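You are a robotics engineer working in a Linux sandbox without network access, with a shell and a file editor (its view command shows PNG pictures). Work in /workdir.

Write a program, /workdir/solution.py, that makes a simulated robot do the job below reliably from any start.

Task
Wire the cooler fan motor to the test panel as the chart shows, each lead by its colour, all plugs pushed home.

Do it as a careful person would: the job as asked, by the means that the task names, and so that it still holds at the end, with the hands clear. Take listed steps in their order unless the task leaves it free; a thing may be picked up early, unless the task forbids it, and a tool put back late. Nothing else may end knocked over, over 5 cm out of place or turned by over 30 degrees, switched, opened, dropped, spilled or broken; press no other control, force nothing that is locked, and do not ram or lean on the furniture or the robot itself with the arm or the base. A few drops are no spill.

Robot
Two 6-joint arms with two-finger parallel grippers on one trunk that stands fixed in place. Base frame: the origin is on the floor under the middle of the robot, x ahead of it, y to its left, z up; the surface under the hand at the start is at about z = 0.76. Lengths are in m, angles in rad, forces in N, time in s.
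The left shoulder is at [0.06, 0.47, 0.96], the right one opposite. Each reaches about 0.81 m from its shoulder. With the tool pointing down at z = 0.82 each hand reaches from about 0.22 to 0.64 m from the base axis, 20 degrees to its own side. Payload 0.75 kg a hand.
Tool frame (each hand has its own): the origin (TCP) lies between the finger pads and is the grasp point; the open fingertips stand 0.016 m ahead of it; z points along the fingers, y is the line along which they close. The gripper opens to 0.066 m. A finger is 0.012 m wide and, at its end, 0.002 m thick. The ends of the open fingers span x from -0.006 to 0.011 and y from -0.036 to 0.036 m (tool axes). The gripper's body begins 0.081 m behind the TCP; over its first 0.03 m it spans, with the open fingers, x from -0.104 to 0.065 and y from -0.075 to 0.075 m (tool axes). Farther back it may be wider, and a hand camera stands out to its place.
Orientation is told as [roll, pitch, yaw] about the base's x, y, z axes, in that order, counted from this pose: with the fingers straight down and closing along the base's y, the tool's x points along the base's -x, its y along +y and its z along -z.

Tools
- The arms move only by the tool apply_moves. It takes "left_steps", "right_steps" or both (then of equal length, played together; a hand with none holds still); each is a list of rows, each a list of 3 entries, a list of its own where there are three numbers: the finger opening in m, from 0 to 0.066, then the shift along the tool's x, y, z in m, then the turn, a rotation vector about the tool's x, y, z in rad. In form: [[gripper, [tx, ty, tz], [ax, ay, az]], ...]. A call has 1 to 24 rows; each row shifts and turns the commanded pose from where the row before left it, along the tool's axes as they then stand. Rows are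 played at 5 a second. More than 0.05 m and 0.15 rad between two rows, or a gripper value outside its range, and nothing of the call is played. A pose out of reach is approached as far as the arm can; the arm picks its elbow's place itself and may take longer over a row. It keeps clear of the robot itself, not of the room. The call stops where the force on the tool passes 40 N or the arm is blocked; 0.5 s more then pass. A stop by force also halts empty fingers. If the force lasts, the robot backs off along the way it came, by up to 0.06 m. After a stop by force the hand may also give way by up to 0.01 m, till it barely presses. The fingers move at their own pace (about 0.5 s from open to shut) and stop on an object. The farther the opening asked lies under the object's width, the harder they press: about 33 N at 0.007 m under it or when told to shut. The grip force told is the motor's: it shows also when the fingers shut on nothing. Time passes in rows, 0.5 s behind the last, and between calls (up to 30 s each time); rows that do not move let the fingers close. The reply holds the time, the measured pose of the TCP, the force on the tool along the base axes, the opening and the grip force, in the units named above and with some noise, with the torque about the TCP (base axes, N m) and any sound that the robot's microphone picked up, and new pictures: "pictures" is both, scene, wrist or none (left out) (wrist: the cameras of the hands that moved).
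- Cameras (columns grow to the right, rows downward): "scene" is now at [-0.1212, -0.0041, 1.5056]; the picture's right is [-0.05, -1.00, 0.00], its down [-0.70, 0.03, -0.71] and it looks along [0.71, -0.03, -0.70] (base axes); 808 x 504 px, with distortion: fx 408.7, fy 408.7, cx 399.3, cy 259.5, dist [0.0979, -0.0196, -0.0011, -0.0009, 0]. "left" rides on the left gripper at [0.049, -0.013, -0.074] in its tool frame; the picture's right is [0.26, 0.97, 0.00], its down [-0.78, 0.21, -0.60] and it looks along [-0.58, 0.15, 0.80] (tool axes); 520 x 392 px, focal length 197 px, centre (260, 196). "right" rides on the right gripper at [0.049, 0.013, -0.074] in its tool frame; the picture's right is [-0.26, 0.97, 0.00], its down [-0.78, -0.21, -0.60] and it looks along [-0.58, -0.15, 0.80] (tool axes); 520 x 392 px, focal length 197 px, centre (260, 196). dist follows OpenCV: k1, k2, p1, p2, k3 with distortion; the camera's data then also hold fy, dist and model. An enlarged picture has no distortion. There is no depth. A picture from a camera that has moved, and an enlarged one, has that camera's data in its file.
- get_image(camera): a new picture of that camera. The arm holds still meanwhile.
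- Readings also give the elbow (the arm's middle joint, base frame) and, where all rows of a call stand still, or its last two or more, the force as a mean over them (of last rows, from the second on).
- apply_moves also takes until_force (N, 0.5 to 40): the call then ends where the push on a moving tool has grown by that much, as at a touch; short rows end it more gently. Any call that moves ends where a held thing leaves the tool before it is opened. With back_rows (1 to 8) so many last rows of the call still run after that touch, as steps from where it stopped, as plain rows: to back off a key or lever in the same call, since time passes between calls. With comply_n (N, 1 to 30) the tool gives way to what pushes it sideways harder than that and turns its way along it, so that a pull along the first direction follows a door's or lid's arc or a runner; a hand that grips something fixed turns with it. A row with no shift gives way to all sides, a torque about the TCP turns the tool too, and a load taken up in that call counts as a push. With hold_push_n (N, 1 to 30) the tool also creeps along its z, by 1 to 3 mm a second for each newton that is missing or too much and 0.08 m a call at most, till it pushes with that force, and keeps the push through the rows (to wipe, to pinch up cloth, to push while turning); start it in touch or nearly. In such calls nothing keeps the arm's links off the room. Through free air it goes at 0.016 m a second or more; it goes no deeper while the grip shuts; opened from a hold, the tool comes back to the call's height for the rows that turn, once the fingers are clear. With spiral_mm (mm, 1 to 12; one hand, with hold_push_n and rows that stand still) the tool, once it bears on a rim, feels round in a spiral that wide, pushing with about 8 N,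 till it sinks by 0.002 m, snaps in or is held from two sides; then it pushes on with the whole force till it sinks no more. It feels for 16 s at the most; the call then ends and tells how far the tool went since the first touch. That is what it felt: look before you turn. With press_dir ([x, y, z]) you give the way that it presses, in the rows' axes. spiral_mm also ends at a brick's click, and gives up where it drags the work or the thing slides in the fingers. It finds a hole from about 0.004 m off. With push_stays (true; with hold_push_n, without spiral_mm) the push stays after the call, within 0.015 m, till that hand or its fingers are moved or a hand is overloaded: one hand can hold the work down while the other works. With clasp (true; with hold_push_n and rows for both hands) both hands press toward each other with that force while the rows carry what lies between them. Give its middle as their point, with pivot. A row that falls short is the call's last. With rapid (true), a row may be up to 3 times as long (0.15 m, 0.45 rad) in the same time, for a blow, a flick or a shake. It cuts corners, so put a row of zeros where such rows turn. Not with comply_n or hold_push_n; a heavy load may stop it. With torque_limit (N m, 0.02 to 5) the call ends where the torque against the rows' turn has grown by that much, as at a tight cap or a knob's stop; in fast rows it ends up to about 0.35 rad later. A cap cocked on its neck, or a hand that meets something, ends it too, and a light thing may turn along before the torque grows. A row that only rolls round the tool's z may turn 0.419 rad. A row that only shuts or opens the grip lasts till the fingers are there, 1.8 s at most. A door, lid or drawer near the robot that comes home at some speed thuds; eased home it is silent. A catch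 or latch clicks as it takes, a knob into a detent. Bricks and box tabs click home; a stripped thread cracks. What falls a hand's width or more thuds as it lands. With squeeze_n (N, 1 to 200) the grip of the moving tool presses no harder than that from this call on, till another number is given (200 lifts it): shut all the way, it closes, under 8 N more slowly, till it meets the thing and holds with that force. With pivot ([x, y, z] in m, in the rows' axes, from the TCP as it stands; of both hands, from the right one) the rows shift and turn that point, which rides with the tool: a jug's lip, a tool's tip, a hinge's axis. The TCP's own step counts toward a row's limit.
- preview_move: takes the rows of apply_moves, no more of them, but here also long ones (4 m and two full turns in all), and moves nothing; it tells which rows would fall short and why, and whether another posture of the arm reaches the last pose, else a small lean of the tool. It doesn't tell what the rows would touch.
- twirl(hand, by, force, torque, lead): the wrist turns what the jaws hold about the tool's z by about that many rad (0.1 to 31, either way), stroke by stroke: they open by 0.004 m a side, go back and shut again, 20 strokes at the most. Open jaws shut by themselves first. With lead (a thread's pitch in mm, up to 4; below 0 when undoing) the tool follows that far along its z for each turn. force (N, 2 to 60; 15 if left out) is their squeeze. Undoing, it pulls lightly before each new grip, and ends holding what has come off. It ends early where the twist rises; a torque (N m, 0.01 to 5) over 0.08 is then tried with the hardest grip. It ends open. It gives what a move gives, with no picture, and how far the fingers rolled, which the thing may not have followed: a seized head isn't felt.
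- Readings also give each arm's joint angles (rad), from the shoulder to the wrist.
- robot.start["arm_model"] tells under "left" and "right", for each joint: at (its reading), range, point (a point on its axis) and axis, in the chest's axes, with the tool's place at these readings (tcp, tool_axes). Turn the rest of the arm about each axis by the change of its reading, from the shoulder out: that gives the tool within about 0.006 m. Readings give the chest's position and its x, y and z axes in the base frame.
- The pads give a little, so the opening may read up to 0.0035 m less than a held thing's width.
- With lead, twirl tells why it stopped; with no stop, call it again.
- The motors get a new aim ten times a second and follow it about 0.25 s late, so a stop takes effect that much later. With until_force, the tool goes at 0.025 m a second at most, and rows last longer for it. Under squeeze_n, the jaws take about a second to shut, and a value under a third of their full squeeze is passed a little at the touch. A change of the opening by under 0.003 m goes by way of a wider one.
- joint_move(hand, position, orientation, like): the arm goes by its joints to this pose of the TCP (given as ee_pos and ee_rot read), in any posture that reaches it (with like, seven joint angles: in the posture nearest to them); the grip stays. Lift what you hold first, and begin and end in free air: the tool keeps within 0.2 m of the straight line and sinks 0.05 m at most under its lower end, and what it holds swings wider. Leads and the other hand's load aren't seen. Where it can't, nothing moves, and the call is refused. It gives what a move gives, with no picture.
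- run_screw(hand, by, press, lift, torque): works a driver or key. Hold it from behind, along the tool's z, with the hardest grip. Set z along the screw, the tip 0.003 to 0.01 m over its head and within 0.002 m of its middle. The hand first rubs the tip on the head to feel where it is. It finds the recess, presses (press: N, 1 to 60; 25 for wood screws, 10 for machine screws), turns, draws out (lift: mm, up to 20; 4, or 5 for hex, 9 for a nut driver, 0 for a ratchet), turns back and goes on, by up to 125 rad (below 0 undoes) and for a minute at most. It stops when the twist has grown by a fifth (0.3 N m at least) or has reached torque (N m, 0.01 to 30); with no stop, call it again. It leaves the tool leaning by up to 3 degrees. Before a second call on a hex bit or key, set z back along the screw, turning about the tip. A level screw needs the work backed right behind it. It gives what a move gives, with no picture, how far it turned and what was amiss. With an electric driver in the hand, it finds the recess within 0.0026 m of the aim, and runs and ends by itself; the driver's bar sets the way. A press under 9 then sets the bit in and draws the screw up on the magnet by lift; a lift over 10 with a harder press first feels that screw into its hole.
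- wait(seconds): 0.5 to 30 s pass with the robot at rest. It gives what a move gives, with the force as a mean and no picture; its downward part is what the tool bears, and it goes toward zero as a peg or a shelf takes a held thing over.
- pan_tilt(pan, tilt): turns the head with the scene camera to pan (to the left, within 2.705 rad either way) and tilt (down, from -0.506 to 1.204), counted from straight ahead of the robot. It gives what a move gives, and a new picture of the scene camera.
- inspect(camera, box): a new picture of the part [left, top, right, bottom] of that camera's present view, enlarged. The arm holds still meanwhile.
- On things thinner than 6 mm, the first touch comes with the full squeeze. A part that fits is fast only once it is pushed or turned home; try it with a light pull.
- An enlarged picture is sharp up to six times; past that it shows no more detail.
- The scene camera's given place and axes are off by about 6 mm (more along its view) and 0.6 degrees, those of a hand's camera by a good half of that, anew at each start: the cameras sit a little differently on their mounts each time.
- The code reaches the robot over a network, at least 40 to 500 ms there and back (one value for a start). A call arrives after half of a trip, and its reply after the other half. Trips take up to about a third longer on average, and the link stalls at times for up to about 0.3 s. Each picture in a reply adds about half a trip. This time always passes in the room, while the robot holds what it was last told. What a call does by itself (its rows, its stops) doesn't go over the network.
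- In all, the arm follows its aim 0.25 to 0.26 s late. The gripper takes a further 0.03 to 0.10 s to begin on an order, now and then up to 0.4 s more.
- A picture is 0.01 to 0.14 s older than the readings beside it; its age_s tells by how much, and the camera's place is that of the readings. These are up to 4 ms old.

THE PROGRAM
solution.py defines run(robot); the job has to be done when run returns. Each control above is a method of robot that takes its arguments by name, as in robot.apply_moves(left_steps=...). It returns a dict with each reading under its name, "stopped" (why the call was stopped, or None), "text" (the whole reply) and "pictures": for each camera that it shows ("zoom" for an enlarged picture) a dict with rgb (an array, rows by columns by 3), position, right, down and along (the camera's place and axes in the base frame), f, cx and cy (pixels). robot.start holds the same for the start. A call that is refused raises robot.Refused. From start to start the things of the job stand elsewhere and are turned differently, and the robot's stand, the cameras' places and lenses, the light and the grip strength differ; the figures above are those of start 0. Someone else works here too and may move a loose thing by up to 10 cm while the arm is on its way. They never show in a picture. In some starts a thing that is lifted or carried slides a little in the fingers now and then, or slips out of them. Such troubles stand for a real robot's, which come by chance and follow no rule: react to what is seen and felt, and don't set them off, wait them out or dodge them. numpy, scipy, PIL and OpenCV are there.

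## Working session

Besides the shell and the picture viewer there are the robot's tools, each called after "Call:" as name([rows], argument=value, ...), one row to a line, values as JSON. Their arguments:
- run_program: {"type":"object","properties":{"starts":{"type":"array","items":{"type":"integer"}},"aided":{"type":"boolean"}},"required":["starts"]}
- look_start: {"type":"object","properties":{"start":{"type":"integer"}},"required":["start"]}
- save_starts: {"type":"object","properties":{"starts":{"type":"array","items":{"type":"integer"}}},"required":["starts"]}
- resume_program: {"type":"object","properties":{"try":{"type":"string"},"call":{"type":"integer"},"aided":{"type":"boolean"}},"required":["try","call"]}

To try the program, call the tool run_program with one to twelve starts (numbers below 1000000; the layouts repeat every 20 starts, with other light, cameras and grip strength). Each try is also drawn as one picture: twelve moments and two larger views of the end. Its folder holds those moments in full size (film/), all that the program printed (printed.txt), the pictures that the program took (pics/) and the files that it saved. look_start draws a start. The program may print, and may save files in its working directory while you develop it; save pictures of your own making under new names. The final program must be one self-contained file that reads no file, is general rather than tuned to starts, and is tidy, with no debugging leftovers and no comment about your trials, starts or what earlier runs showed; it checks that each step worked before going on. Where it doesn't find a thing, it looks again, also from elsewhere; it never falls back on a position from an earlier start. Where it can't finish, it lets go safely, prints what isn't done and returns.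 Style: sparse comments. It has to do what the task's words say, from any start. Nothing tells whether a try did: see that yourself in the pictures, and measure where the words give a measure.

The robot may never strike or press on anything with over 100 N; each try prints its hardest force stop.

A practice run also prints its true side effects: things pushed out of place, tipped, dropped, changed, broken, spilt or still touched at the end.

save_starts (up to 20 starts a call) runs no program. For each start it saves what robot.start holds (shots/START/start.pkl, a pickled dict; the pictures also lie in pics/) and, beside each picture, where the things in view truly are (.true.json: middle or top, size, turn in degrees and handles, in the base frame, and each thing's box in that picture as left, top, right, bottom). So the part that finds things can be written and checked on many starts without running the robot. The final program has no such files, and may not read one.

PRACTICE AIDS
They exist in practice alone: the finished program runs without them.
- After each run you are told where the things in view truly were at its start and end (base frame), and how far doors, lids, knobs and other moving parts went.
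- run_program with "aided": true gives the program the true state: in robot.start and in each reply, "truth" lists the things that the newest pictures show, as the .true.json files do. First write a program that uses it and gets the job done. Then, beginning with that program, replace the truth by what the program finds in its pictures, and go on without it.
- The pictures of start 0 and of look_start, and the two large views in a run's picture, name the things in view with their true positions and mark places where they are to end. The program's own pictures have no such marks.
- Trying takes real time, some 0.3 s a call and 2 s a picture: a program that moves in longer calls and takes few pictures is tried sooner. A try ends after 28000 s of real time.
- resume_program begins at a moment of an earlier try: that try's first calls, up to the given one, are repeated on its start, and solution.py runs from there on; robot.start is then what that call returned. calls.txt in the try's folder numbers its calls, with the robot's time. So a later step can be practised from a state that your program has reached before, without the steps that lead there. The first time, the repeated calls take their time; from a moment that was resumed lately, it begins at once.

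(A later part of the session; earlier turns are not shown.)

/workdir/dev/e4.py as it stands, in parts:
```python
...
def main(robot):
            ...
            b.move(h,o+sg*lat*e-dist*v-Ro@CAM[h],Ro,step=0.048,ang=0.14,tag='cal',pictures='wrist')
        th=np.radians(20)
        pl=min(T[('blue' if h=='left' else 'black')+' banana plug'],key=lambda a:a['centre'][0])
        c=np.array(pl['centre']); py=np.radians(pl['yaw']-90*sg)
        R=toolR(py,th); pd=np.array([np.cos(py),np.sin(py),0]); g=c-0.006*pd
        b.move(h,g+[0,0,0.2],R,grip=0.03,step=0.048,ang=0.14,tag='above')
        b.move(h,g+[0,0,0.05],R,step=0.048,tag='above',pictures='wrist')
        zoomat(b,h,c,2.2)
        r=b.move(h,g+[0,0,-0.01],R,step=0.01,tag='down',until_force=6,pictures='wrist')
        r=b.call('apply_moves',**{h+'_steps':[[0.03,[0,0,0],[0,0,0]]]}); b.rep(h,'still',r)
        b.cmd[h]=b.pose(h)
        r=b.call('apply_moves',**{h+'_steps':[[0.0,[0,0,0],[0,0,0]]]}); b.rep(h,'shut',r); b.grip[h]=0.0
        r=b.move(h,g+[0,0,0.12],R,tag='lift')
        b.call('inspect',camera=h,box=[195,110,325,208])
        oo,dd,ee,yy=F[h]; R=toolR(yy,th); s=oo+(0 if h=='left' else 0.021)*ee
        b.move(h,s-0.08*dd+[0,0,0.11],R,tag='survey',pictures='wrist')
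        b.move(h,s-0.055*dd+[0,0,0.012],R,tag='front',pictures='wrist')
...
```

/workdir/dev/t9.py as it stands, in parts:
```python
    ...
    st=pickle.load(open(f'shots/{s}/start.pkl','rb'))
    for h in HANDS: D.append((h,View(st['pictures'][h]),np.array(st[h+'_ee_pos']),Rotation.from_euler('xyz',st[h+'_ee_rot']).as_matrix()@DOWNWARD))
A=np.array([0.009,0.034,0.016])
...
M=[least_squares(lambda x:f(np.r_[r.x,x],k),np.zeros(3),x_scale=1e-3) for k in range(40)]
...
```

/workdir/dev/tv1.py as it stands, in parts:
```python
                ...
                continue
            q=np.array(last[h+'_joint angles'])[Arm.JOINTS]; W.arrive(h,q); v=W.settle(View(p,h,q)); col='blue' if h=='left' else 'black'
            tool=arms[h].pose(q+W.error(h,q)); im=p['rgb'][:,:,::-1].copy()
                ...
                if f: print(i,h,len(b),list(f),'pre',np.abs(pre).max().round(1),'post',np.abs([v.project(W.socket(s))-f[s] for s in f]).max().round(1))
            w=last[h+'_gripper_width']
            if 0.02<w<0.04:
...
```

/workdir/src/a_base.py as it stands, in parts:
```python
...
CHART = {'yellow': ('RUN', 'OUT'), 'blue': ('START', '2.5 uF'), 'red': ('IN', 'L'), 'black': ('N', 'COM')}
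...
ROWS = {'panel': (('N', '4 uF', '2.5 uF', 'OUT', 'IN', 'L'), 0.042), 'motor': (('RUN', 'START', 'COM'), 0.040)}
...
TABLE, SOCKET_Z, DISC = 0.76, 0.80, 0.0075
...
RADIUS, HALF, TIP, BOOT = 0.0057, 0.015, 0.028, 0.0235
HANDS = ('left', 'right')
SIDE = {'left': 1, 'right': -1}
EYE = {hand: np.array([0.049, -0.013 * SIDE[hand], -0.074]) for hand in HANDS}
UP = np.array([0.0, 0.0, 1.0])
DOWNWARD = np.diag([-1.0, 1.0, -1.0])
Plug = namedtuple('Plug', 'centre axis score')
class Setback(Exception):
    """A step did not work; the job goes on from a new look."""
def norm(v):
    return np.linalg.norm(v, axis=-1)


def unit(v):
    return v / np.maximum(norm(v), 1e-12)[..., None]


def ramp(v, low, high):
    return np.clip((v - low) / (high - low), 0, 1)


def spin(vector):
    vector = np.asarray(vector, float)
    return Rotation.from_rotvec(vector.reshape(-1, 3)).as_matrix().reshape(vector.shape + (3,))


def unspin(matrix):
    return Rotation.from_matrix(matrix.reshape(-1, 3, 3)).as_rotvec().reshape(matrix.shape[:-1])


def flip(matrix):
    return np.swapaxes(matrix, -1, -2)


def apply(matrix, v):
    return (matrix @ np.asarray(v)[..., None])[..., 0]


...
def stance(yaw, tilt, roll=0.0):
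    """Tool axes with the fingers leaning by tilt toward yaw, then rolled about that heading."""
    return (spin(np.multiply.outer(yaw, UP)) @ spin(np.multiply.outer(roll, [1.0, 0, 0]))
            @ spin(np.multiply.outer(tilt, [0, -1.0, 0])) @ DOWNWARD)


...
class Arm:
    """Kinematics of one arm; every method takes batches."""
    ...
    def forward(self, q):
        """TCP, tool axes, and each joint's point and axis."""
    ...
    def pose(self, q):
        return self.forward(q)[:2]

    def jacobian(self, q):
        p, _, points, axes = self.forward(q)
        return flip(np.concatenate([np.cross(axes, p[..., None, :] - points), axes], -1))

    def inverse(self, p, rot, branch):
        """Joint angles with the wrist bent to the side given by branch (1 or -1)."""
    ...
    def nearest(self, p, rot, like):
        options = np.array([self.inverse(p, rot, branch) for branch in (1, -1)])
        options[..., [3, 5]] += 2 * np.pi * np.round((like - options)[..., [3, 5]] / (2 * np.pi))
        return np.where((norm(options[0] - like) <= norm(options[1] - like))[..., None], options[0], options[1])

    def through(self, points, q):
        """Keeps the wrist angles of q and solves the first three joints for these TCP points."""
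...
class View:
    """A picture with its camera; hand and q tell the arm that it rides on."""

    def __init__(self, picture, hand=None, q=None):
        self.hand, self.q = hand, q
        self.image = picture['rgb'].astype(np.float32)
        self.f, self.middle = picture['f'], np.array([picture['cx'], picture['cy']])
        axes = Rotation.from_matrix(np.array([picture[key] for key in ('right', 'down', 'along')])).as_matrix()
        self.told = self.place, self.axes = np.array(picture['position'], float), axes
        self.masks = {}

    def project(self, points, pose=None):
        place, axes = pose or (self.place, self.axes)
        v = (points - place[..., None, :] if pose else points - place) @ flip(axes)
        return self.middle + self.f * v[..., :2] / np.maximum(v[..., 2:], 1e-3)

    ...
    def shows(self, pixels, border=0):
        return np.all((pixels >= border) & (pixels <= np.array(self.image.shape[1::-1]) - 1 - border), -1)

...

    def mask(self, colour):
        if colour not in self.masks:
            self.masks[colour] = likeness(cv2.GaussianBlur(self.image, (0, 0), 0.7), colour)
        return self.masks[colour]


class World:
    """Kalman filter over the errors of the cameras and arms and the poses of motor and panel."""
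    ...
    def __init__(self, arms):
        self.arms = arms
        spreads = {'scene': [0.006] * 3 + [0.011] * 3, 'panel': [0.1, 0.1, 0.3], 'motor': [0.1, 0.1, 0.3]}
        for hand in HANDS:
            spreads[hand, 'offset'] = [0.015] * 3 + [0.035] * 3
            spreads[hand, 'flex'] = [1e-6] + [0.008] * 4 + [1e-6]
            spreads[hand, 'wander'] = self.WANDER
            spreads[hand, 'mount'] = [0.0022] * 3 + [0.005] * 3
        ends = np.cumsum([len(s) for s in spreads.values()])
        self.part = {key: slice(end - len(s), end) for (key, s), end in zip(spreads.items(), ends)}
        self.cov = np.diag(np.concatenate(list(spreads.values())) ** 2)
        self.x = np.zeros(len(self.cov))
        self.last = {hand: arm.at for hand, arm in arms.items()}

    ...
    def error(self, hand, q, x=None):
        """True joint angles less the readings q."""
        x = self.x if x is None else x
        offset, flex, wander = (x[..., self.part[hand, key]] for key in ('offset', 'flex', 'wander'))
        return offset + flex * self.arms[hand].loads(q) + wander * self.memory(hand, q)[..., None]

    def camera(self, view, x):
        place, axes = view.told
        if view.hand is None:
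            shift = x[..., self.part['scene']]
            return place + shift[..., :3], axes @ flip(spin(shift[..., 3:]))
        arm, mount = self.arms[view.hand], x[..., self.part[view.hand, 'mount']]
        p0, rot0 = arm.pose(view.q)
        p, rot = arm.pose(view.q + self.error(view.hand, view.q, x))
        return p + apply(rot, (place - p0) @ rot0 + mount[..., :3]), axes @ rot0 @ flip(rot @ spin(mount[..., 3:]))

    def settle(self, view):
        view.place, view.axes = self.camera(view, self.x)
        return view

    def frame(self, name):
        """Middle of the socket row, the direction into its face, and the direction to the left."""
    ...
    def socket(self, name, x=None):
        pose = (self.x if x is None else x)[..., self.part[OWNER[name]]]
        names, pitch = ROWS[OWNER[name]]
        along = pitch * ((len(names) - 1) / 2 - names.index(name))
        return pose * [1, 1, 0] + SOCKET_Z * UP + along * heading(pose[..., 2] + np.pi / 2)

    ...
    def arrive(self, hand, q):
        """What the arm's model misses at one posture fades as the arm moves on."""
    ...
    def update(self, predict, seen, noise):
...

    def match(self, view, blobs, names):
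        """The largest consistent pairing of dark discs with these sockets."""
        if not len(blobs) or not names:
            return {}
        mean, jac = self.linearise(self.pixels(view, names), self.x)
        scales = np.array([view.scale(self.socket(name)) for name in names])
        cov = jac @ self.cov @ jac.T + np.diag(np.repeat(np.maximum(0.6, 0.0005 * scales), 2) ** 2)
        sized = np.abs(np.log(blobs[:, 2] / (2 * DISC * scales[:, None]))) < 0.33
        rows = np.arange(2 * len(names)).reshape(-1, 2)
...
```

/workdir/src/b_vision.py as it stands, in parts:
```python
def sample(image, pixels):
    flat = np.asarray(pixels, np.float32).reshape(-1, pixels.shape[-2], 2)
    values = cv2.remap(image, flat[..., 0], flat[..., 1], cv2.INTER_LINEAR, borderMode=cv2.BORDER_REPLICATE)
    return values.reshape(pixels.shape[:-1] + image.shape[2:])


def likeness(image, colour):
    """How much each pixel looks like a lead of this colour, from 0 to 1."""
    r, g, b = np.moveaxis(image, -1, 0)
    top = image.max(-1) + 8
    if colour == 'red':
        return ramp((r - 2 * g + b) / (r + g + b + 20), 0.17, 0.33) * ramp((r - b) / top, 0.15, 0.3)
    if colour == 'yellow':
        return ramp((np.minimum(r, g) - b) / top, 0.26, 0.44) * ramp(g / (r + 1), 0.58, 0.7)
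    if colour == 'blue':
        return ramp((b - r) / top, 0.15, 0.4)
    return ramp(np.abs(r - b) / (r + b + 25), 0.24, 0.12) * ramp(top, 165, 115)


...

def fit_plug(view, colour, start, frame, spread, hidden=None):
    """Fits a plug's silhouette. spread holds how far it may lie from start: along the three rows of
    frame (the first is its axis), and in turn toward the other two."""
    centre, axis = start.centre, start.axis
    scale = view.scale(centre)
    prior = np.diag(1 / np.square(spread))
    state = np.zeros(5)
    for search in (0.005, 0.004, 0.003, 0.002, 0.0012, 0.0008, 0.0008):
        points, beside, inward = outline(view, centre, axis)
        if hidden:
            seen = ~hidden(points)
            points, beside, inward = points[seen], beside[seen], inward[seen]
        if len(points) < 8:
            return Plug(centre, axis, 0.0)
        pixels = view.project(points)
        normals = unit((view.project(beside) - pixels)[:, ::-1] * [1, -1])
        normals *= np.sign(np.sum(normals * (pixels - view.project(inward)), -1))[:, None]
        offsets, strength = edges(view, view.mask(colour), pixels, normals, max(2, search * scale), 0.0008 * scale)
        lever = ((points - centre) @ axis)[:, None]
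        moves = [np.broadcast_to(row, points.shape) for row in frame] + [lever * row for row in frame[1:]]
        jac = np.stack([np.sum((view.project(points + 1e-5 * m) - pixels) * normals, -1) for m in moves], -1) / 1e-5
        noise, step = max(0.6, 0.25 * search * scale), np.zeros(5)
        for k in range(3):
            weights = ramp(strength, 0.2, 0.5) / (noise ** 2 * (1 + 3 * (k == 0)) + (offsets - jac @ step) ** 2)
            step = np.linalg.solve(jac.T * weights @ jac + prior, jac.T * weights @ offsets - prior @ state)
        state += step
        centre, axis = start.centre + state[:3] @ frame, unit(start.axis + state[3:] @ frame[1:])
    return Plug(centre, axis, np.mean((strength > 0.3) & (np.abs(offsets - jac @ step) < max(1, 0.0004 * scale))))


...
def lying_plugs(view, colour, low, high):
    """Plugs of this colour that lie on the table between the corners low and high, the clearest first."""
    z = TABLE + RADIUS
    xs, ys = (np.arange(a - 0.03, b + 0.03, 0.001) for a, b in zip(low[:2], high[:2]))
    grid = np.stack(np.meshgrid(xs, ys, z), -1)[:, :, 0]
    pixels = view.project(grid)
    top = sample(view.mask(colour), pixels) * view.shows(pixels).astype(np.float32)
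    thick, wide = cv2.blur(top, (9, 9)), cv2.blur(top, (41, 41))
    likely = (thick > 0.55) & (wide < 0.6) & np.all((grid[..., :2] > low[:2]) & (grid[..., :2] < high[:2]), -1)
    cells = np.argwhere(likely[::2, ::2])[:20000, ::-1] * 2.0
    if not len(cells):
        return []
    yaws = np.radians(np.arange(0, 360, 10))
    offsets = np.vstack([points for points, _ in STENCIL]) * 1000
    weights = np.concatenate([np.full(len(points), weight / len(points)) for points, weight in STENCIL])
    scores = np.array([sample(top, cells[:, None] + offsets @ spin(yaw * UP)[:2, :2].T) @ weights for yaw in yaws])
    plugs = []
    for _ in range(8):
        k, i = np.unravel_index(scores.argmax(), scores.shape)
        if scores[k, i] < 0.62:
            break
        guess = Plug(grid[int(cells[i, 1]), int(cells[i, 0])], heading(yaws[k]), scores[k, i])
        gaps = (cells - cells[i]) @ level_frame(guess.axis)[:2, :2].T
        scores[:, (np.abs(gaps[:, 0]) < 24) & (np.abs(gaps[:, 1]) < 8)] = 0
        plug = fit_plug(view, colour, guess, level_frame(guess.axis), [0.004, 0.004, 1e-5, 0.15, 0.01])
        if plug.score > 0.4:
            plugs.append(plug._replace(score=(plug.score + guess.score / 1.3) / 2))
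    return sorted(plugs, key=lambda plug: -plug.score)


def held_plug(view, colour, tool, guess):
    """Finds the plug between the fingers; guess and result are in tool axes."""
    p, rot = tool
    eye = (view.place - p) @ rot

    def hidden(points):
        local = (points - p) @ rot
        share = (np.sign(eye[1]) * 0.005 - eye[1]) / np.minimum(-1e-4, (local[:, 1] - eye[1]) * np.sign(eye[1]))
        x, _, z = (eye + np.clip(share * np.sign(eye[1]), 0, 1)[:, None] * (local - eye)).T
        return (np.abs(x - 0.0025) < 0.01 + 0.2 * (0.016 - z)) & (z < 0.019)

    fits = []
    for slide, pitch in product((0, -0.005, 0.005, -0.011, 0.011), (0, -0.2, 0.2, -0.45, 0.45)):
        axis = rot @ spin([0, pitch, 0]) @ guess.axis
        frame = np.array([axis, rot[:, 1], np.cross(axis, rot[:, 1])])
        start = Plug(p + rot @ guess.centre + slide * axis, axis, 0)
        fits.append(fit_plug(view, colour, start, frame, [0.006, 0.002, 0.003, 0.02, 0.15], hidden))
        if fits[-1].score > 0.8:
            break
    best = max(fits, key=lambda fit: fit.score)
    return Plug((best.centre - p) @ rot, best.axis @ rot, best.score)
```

```bash
cd /workdir; cat >> dev/t9.py <<'E'
ok=[k for k in range(40) if np.abs(M[k].fun).max()<1]
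r=least_squares(lambda x:np.concatenate([f(np.r_[x,0.016,0,0,0],k) for k in ok]),A[:2],x_scale=1e-3); print('apex',r.x*1e3)
E
python3 dev/t9.py | tail -1
python3 - <<'E'
import re
s=open('/workdir/src/a_base.py').read()
s=s.replace("[0.0022] * 3 + [0.005] * 3","[0.0035] * 3 + [0.005] * 3")
s=s.replace('''    def __init__(self, picture, hand=None, q=None):
        self.hand, self.q = hand, q
''','''    def __init__(self, picture, hand=None, q=None, opening=0.0):
        self.hand, self.q, self.opening, self.tool = hand, q, opening, None
''')
s=s.replace('''    def mask(self, colour):''','''    def behind_fingers(self, points, margin=0.0):
        if self.hand is None:
            return np.zeros(points.shape[:-1], bool)
        p, rot = self.tool
        eye, local = (self.place - p) @ rot, (points - p) @ rot
        share = np.linspace(0.04, 0.105, 27) / norm(local - eye)[..., None]
        x, y, z = np.moveaxis(eye + np.minimum(share, 1)[..., None] * (local - eye)[..., None, :], -1, 0)
        return np.any((np.abs(y) > max(self.opening / 2, RADIUS + 0.0001) - margin) & (z < 0.017 + margin)
                      & (np.abs(x - 0.002) < 0.007 + margin + 0.2 * (0.016 - z)), -1)

    def mask(self, colour):''')
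s=s.replace('''        view.place, view.axes = self.camera(view, self.x)
''','''        view.place, view.axes = self.camera(view, self.x)
        if view.hand:
            view.tool = self.tool(view.hand, view.q)
''')
s=s.replace('''    def camera(self, view, x):''','''    def tool(self, hand, q, x=None):
        return self.arms[hand].pose(q + self.error(hand, q, x))

    def camera(self, view, x):''')
s=s.replace("p, rot = arm.pose(view.q + self.error(view.hand, view.q, x))","p, rot = self.tool(view.hand, view.q, x)")
s=s.replace('''        arm, mount = self.arms[view.hand], x[..., self.part[view.hand, 'mount']]
        p0, rot0 = arm.pose(view.q)
''','''        mount = x[..., self.part[view.hand, 'mount']]
        p0, rot0 = self.arms[view.hand].pose(view.q)
''')
s=s.replace('''    def match(self, view''','''    def learn_mount(self, view, point, pixel):
        """Takes in a point of the hand, given in tool axes, seen at this pixel."""
        def predict(x):
            p, rot = self.tool(view.hand, view.q, x)
            return view.project((p + rot @ point)[:, None], self.camera(view, x))[:, 0]
        self.update(predict, pixel, 0.8)

    def match(self, view''')
open('/workdir/src/a_base.py','w').write(s)
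s=open('/workdir/src/b_vision.py').read()
s=s.replace("ramp(top, 165, 115)","ramp(top, 235, 105)")
s=s.replace("def fit_plug(view, colour, start, frame, spread, hidden=None):","def fit_plug(view, colour, start, frame, spread):")
s=s.replace('''        if hidden:
            seen = ~hidden(points)
            points, beside, inward = points[seen], beside[seen], inward[seen]
''','''        seen = ~view.behind_fingers(points)
        points, beside, inward = points[seen], beside[seen], inward[seen]
''')
s=s.replace('''    cells = np.argwhere(likely[::2, ::2])[:20000, ::-1] * 2.0
''','''    likely = likely[::2, ::2]
    likely[likely] = ~view.behind_fingers(grid[::2, ::2][likely], 0.003)
    cells = np.argwhere(likely)[:20000, ::-1] * 2.0
''')
a=s.index('def held_plug'); 
s=s[:a]+'''def held_plug(view, colour, guess):
    """Finds the plug between the fingers; guess and result are in tool axes."""
    p, rot = view.tool
    fits = []
    for slide, pitch in product((0, -0.005, 0.005, -0.011, 0.011), (0, -0.2, 0.2, -0.45, 0.45)):
        axis = rot @ spin([0, pitch, 0]) @ guess.axis
        frame = np.array([axis, rot[:, 1], np.cross(axis, rot[:, 1])])
        start = Plug(p + rot @ guess.centre + slide * axis, axis, 0)
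        fit = fit_plug(view, colour, start, frame, [0.006, 0.001, 0.002, 0.02, 0.15])
        fits.append((fit.score - 0.1 * abs(pitch) - 3 * abs(slide), fit))
        if fit.score > 0.85:
            break
    best = max(fits, key=lambda pair: pair[0])[1]
    return Plug((best.centre - p) @ rot, best.axis @ rot, best.score)


def fingertip(views, side):
    """The corner of an open finger in tool axes, its pixel, and how clearly the views show it."""
    corner = np.array([0.0095, side * 0.0338, 0.016])
    p, rot = views[0].tool
    pixel, *ends = views[0].project(p + (corner + np.array([[0, 0, 0], [-5, 0, 0], [1, 2.3 * side, -5]]) / 1000) @ rot.T)
    ways = unit(ends - pixel)
    grid = pixel + np.array(list(product(np.arange(-25, 25.1, 0.5), repeat=2)))
    total = 0
    for view, (way, other) in product(views, (ways, ways[::-1])):
        bright, out = np.log(view.image.max(2) + 20), 1.2 * unit(way * (way @ other) - other)
        line = grid[:, None] + np.arange(2.0, 14)[:, None] * way
        total = total + np.clip(sample(bright, line + out) - sample(bright, line - out), -0.3, 1).mean(1)
    return corner, grid[total.argmax()], total.max() / (2 * len(views))


class Chart2D:
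    """What the head camera shows of the table, as maps with cells of 2 mm."""
    CELL, LOW, HIGH = 0.002, np.array([0.12, -0.7]), np.array([0.8, 0.7])

    def __init__(self, views):
        self.view = views[0]
        xs, ys = (np.arange(a, b, self.CELL) for a, b in zip(self.LOW, self.HIGH))
        self.grid = np.stack(np.meshgrid(xs, ys, TABLE + 0.002, indexing='ij'), -1)[:, :, 0]
        self.leads = {colour: np.zeros(self.grid.shape[:2], bool) for colour in CHART}
        self.bare = np.zeros(self.grid.shape[:2], bool)
        for view in views:
            pixels = view.project(self.grid)
            shown = view.shows(pixels)
            top = sample(cv2.GaussianBlur(view.image, (0, 0), 1), pixels) + 5
            tint = np.log(top[..., :2] / top[..., 1:])
            wood = shown & (tint[..., 0] > 0.2) & (tint[..., 1] > 0)
            if wood.any():
                usual, light = np.median(tint[wood], 0), np.median(top[wood][:, 0])
                self.bare |= shown & (norm(tint - usual) < 0.3) & (top[..., 0] > 0.45 * light)
            for colour in CHART:
                self.leads[colour] |= shown & (sample(view.mask(colour), pixels) > 0.5)
        disc = cv2.getStructuringElement(cv2.MORPH_ELLIPSE, (11, 11))
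        self.things = cv2.morphologyEx((~self.bare).astype(np.uint8), cv2.MORPH_OPEN, disc) > 0
        for mask in self.leads.values():
            mask &= ~self.things

    def at(self, layer, points):
        cells = np.clip(np.round((points[..., :2] - self.LOW) / self.CELL).astype(int), 0, np.array(layer.shape) - 1)
        return layer[cells[..., 0], cells[..., 1]]

    def room(self, taken):
        return cv2.distanceTransform((~taken).astype(np.uint8), cv2.DIST_L2, 3) * self.CELL

    def may_be_filled(self, points):
        """Whether something standing on the table could reach up to these points."""
        eye = self.view.place
        behind = eye + (points - eye) * (TABLE - eye[2]) / (points[..., 2:] - eye[2])
        return self.at(self.things, points) & self.at(self.things, behind) & self.at(self.things, (points + behind) / 2)
'''.replace('Chart2D','TableMap')
open('/workdir/src/b_vision.py','w').write(s)
E
cat > src/c_motion.py <<'E'


def hand_spheres(opening):
    """The hand as rows of x, y, z, radius in tool axes; the first two are the fingertips."""
    half = opening / 2
    rows = [(0.002, s * (half + y), z, r) for y, z, r in
            ((0.001, 0.009, 0.007), (0.005, -0.014, 0.011), (0.018, -0.05, 0.021)) for s in (1, -1)]
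    rows += [(x, y, -0.097, 0.017) for x in (-0.02, 0.012) for y in (-0.06, -0.02, 0.02, 0.06)]
    rows += [(-0.093, y, z, 0.013) for y in (-0.011, 0.011) for z in (-0.092, -0.114)]
    rows += [(-0.06, 0, -0.108, 0.025), (0.054, 0, -0.082, 0.012), (0, 0, -0.125, 0.036), (0, 0, -0.165, 0.033),
             (0, 0, -0.2, 0.038)]
    return np.array(rows)


def box_distance(points, low, high):
    gaps = np.maximum(np.subtract(low, points), np.subtract(points, high))
    return norm(np.maximum(gaps, 0)) + np.minimum(gaps.max(-1), 0)


def post_distance(points, centre, radius, top):
    gaps = np.stack([norm(points[..., :2] - centre) - radius, points[..., 2] - top], -1)
    return norm(np.maximum(gaps, 0)) + np.minimum(gaps.max(-1), 0)


def penalty(value, enough, weight=1.0):
    return weight * (np.maximum(enough - value, 0) / enough) ** 2


class Rig:
    """Moves the arms clear of the things on the table, and takes pictures."""
    FRICTION = np.array([0.003, 0.010, 0.007, 0.003, 0.005, 0.004])

    def __init__(self, robot):
        self.robot, self.state = robot, robot.start
        self.arms = {hand: Arm(robot.start, hand) for hand in HANDS}
        self.world = World(self.arms)
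        self.lag = {hand: np.zeros(6) for hand in HANDS}
        self.opening = {hand: 0.066 for hand in HANDS}
        self.held = {hand: None for hand in HANDS}
        self.seated = {}
        self.located = False

    def joints(self, hand):
        arm, q = self.arms[hand], np.array(self.state[hand + '_joint angles'])[Arm.JOINTS]
        p, rot = arm.pose(q)
        read = Rotation.from_euler('xyz', self.state[hand + '_ee_rot']).as_matrix() @ DOWNWARD
        miss = np.r_[self.state[hand + '_ee_pos'] - p, unspin(read @ rot.T)]
        jac, weights = arm.jacobian(q), np.array([25.0] * 3 + [1.0] * 3)
        return q + np.linalg.solve(jac.T * weights @ jac + 0.1 * np.eye(6), jac.T * weights @ miss)

    def tool(self, hand):
        return self.world.tool(hand, self.joints(hand))

    def width(self, hand):
        return self.state[hand + '_gripper_width']

    def solve(self, hand, p, rot, branch):
        """The readings at which the tool truly stands at this pose."""
        q = self.arms[hand].inverse(p, rot, branch)
        return q - self.world.error(hand, q)

    def body(self, hand, q, opening, held=None):
        p, rot, points, _ = self.arms[hand].forward(q)
        spheres = hand_spheres(opening)
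        spheres[19, 1] = EYE[hand][1]
        if held:
            spheres = np.vstack([[[*(held.centre + s * held.axis), RADIUS] for s in (TIP - RADIUS, -HALF)], spheres])
        forearm = points[..., 4:5, :] + np.array([[0.2], [0.4], [0.6]]) * (points[..., 2:3, :] - points[..., 4:5, :])
        centres = np.concatenate([p[..., None, :] + spheres[:, :3] @ flip(rot), forearm], -2)
        return centres, np.r_[spheres[:, 3], [0.038] * 3]

    def distance(self, points, skip=None):
        """From these points to the panel with its chart, the motor, and the plugs in their sockets."""
        if not self.located:
            return points[..., 2] - 1.0
        found = []
        for name in ROWS:
            origin, inward, left = self.world.frame(name)
            local = (points - origin * [1, 1, 0]) @ np.array([inward, left, UP]).T
            if name == 'panel':
                found.append(box_distance(local, [0, -0.135, 0], [0.125, 0.135, 0.834]))
                local[..., 0] -= 0.17 * (local[..., 2] - 0.834)
                found.append(box_distance(local, [0.04, -0.135, 0], [0.06, 0.135, 1.02]))
                found.append(box_distance(local, [0.04, -0.135, 0], [0.125, 0.135, 0.845]))
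                found.append(box_distance(local, [0.04, -0.09, 0], [0.11, 0.09, 0.96]))
            else:
                found.append(box_distance(local, [0, -0.064, 0], [0.027, 0.064, 0.83]))
                found.append(box_distance(local, [0, -0.056, 0], [0.13, 0.056, 0.772]))
                found += [post_distance(local, [0.075, 0], r, top) for r, top in ((0.048, 0.888), (0.016, 0.9), (0.005, 0.926))]
        for name in self.seated:
            if name != skip:
                inward, v = self.world.frame(name)[1], points - self.world.socket(name)
                found.append(norm(v - np.clip(v @ inward, -0.04, 0)[..., None] * inward) - RADIUS)
        return np.min(found, 0)

    def clearance(self, hand, q, opening, held=None, tips=True, skip=None):
        """Least distance of the arm from everything, for the readings q."""
        centres, radii = self.body(hand, q + self.world.error(hand, q), opening, held)
        first = 4 if held else 2
        gaps = self.distance(centres, skip) - radii
        table = (centres[..., 2] - radii - TABLE)[..., first + 2:]
        return np.minimum(gaps[..., 0 if tips else first + 2:].min(-1), table.min(-1))

    def leeway(self, hand, q, opening):
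        """How much nearer the robot would let the hand come to its own platform."""
        centres, radii = self.body(hand, q, opening)
        return (box_distance(centres, [-1, -1, 0], [0.165, 1, 0.822]) - radii).min(-1) - 0.019

    def strain(self, hand, q, opening, **options):
        """The cost of working in a posture; infinite where it cannot be taken."""
        slack, leeway = self.arms[hand].slack(q), self.leeway(hand, q, opening)
        clear = self.clearance(hand, q, opening, **options)
        cost = (penalty(clear, 0.022, 5) + penalty(leeway, 0.02, 3) + penalty(slack, 0.3, 1.5)
                + penalty(np.abs(q[..., 4]), 0.3))
        return np.where((slack > 0.05) & (leeway > 0.003) & (clear > 0.006), cost, np.inf)

    def rows(self, hand, path, pace):
        """Eased rows along a joint path, each leading by what the joints' friction holds back."""
        arm, start = self.arms[hand], self.joints(hand)
        p, rot = arm.pose(path)
        efforts = np.max([norm(np.diff(p, axis=0)) / 0.046, norm(unspin(flip(rot[:-1]) @ rot[1:])) / 0.14,
                          np.abs(np.diff(path, axis=0)).max(1) / 0.17], 0)
        marks = np.r_[0, np.cumsum(efforts + 1e-9)]
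        count = int(1.5 * marks[-1] / pace) + 2
        while True:
            t = np.arange(1, count + 1) / count
            aims = np.array([np.interp(marks[-1] * t * t * (3 - 2 * t), marks, column) for column in path.T]).T
            commands, lag = [start + self.lag[hand]], self.lag[hand]
            for aim, step in zip(aims, np.diff(np.vstack([start, aims]), axis=0)):
                lag = lag + (self.FRICTION * np.sign(step) - lag) * np.minimum(1, np.abs(step) / 0.001)
                commands.append(aim + lag)
            p, rot = arm.pose(np.array(commands))
            shifts, turns = apply(flip(rot[:-1]), np.diff(p, axis=0)), unspin(flip(rot[:-1]) @ rot[1:])
            if norm(shifts).max() < 0.0495 and norm(turns).max() < 0.148:
                return [[self.opening[hand], s.tolist(), a.tolist()] for s, a in zip(shifts, turns)], commands[-1], lag
            count += 1

    def send(self, hand, rows, **options):
        self.state = self.robot.apply_moves(**{hand + '_steps': rows}, **options)
        if self.held[hand] and self.width(hand) < 0.005:
            self.held[hand] = None
            raise Setback('the plug slipped out of the fingers')
        return self.state

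    def follow(self, hand, path, pace=1.0, **options):
        """Plays a joint path; tells whether a touch that was asked for ended it."""
        start = self.joints(hand)
        path = np.vstack([start, path])
        rows, command, lag = self.rows(hand, path, pace)
        if len(rows) > 24:
            fine = np.linspace(0, len(path) - 1, 2 * len(path) - 1)
            path = np.array([np.interp(fine, np.arange(len(path)), column) for column in path.T]).T
            half = len(path) // 2
            return self.follow(hand, path[1:half + 1], pace, **options) or self.follow(hand, path[half + 1:], pace, **options)
        reply = self.send(hand, rows, **options)
        end = self.joints(hand)
        if reply['stopped'] and 'until_force' in options:
            self.lag[hand] = lag
            return True
        astray = norm(self.arms[hand].pose(end)[0] - self.arms[hand].pose(path[-1])[0]) > 0.03
        if reply['stopped'] or astray:
            self.lag[hand] = np.zeros(6)
            raise Setback(f'the {hand} arm did not get through')
        tracked = np.clip(command - end, -1.6 * self.FRICTION, 1.6 * self.FRICTION)
        self.lag[hand] = np.where(np.abs(end - start) > 2.5 * self.FRICTION, lag, tracked)
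        return False

    def line(self, hand, p, rot=None, pace=0.6, **options):
        """Takes the tool straight to a true pose."""
        q = self.joints(hand)
        p0, rot0 = self.world.tool(hand, q)
        turn = np.zeros(3) if rot is None else unspin(rot @ rot0.T)
        path, true = [], q + self.world.error(hand, q)
        for t in np.linspace(0.125, 1, 8):
            true = self.arms[hand].nearest(p0 + t * (p - p0), spin(t * turn) @ rot0, true)
            q = true - self.world.error(hand, q)
            q = true - self.world.error(hand, q)
            path.append(q)
        if self.arms[hand].slack(np.array(path)).min() < min(0, self.arms[hand].slack(self.joints(hand)) - 0.02):
            raise Setback(f'the {hand} arm cannot reach there')
        return self.follow(hand, path, pace, **options)

    def travel(self, hand, goal, pace=1.0, opening=None, ceiling=2.0):
        """Takes the arm to the readings goal along the best of many arcs."""
        arm, start, held = self.arms[hand], self.joints(hand), self.held[hand]
        if opening is not None:
            self.opening[hand] = opening
        width = max(self.opening[hand], self.width(hand))
        p0, p1 = arm.pose(np.array([start, goal]))[0]
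        t = np.linspace(0, 1, 25)[:, None]
        blend = np.hstack([(1 - t) ** 3, 3 * t * (1 - t) ** 2, 3 * t * t * (1 - t), t ** 3])

        def best(lifts, backs, outs, timings):
            points, shares = [], []
            for lift, back, out, timing in product(lifts, backs, outs, timings):
                offset = np.array([-back, SIDE[hand] * out, lift])
                controls = np.array([p0, p0 + 0.15 * (p1 - p0) + offset, p1 - 0.15 * (p1 - p0) + offset, p1])
                if lift:
                    controls[1:3, 2] = np.maximum(controls[1:3, 2], max(p0[2], p1[2]))
                points.append(blend @ controls)
                shares.append(t ** timing if timing >= 1 else 1 - (1 - t) ** (1 / timing))
            points, guess = np.array(points), start + t * (goal - start) + 0 * np.array(shares)
            guess[..., 3:] = (start + np.array(shares) * (goal - start))[..., 3:]
            paths = arm.through(points, guess)
            clear, leeway = self.clearance(hand, paths, width, held), self.leeway(hand, paths, width)
            ends = np.minimum(clear[:, :1] + 0.3 * t.T, clear[:, -1:] + 0.3 * (1 - t.T))
            short = np.maximum(np.minimum(0.04, ends) - clear, 0).max(1)
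            faults = (np.maximum(np.minimum(0.01, leeway[:, [0, -1]].min(1) - 0.001) - leeway.min(1), 0)
                      + norm(arm.pose(paths)[0] - points).max(1) + 0.1 * np.maximum(-arm.slack(paths).min(1), 0))
            cost = (norm(np.diff(points, axis=1)).sum(1) + 0.1 * norm(np.diff(paths, axis=1)).sum(1) + 20 * short
                    + 600 * short ** 2 + 100 * faults + 5 * np.maximum(points[..., 2].max(1) - ceiling, 0))
            return paths[cost.argmin()], (short + faults)[cost.argmin()]

        path, fault = best((0, 0.04), (0, 0.05), (0,), (1,))
        if fault > 0.004:
            path, fault = best((0, 0.05, 0.12, 0.22), (0, 0.07, 0.16), (0, 0.1, 0.22), (0.4, 1, 2.5))
        self.follow(hand, path[1:], pace)

    def grip(self, hand, opening):
        self.opening[hand] = opening
        if opening > 0:
            self.held[hand] = None
        self.send(hand, [[opening, [0, 0, 0], [0, 0, 0]]])

    def rest(self, hand):
        return self.solve(hand, np.array([0.29, 0.44 * SIDE[hand], 1.1]), DOWNWARD, 1)

    def park(self, hand):
        if norm(self.joints(hand) - self.rest(hand)) > 0.15:
            self.travel(hand, self.rest(hand))

    def glance(self, hand):
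        q = self.joints(hand)
        self.world.arrive(hand, q)
        return self.world.settle(View(self.robot.get_image(camera=hand)['pictures'][hand], hand, q, self.width(hand)))

    def zoom(self, hand, point, power):
        """An enlarged picture from a hand's camera, centred near a point."""
        q, first = self.joints(hand), self.robot.start['pictures'][hand]
        self.world.arrive(hand, q)
        p, rot = self.world.tool(hand, q)
        p0, rot0 = self.arms[hand].pose(self.arms[hand].at)
        place = p0 + rot0 @ ((point - p) @ rot - self.world.x[self.world.part[hand, 'mount']][:3])
        box = zoom_box(View(first).project(place), first, power)
        return self.world.settle(View(self.robot.inspect(camera=hand, box=box)['pictures']['zoom'], hand, q, self.width(hand)))


def zoom_box(pixel, picture, power):
    size = np.array(picture['rgb'].shape[1::-1])
    half = size / (2 * power)
    middle = np.clip(pixel, half, size - half)
    return [int(round(v)) for v in (*(middle - half), *(middle + half))]
E
cat > dev/tp1.py <<'E'
import sys,pickle,time; import numpy as np
exec(''.join(open('src/'+f).read() for f in ('a_base.py','b_vision.py','c_motion.py')))
from scipy.optimize import least_squares,brentq
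class R: start=pickle.load(open('shots/10/start.pkl','rb'))
rig=Rig(R); print(hand_spheres(0.026)[19])
D=[(-90,0,.776,.25,.239),(-90,15,.776,.25,.239),(-90,25,.776,.25,.249),(-90,35,.776,.25,.251),(-120,25,.776,.2,.227),(-60,25,.776,.2,.262),(0,0,.776,.15,.203),(0,25,.776,.15,.269),(0,25,.81,.1,.209),(0,35,.81,.1,.263),(0,30,.83,.1,.196),(-170,20,.776,.15,.196)]
def f(x):
    out=[]
    for yaw,tilt,z,y,lim in D:
        q=rig.arms['left'].inverse(np.array([lim,y,z]),stance(np.radians(yaw),np.radians(tilt)),1); c,r=rig.body('left',q,0.026)
        d=box_distance(c,[-1,-1,0],[x[0],1,x[1]])-r; out.append((d.min()-x[2],d.argmin()))
    return np.array(out)
r=least_squares(lambda x:f(x)[:,0],[0.165,0.822,0.019],x_scale=1e-3); print(r.x,(f(r.x)*[1e3,1]).round(1).T)
E
python3 dev/tp1.py
```

```text
apex [ 8.35 33.42]
[ 0.054  0.    -0.082  0.012]
[0.14581878 0.80962369 0.04071244] [[ 2.6  2.1  7.7  1.9  5.1  4.6 -4.2 -9.4 -1.6 -8.   0.2 -1. ]
 [ 5.   5.  10.  10.   5.  10.   5.  19.   5.  19.   3.   1. ]]
```

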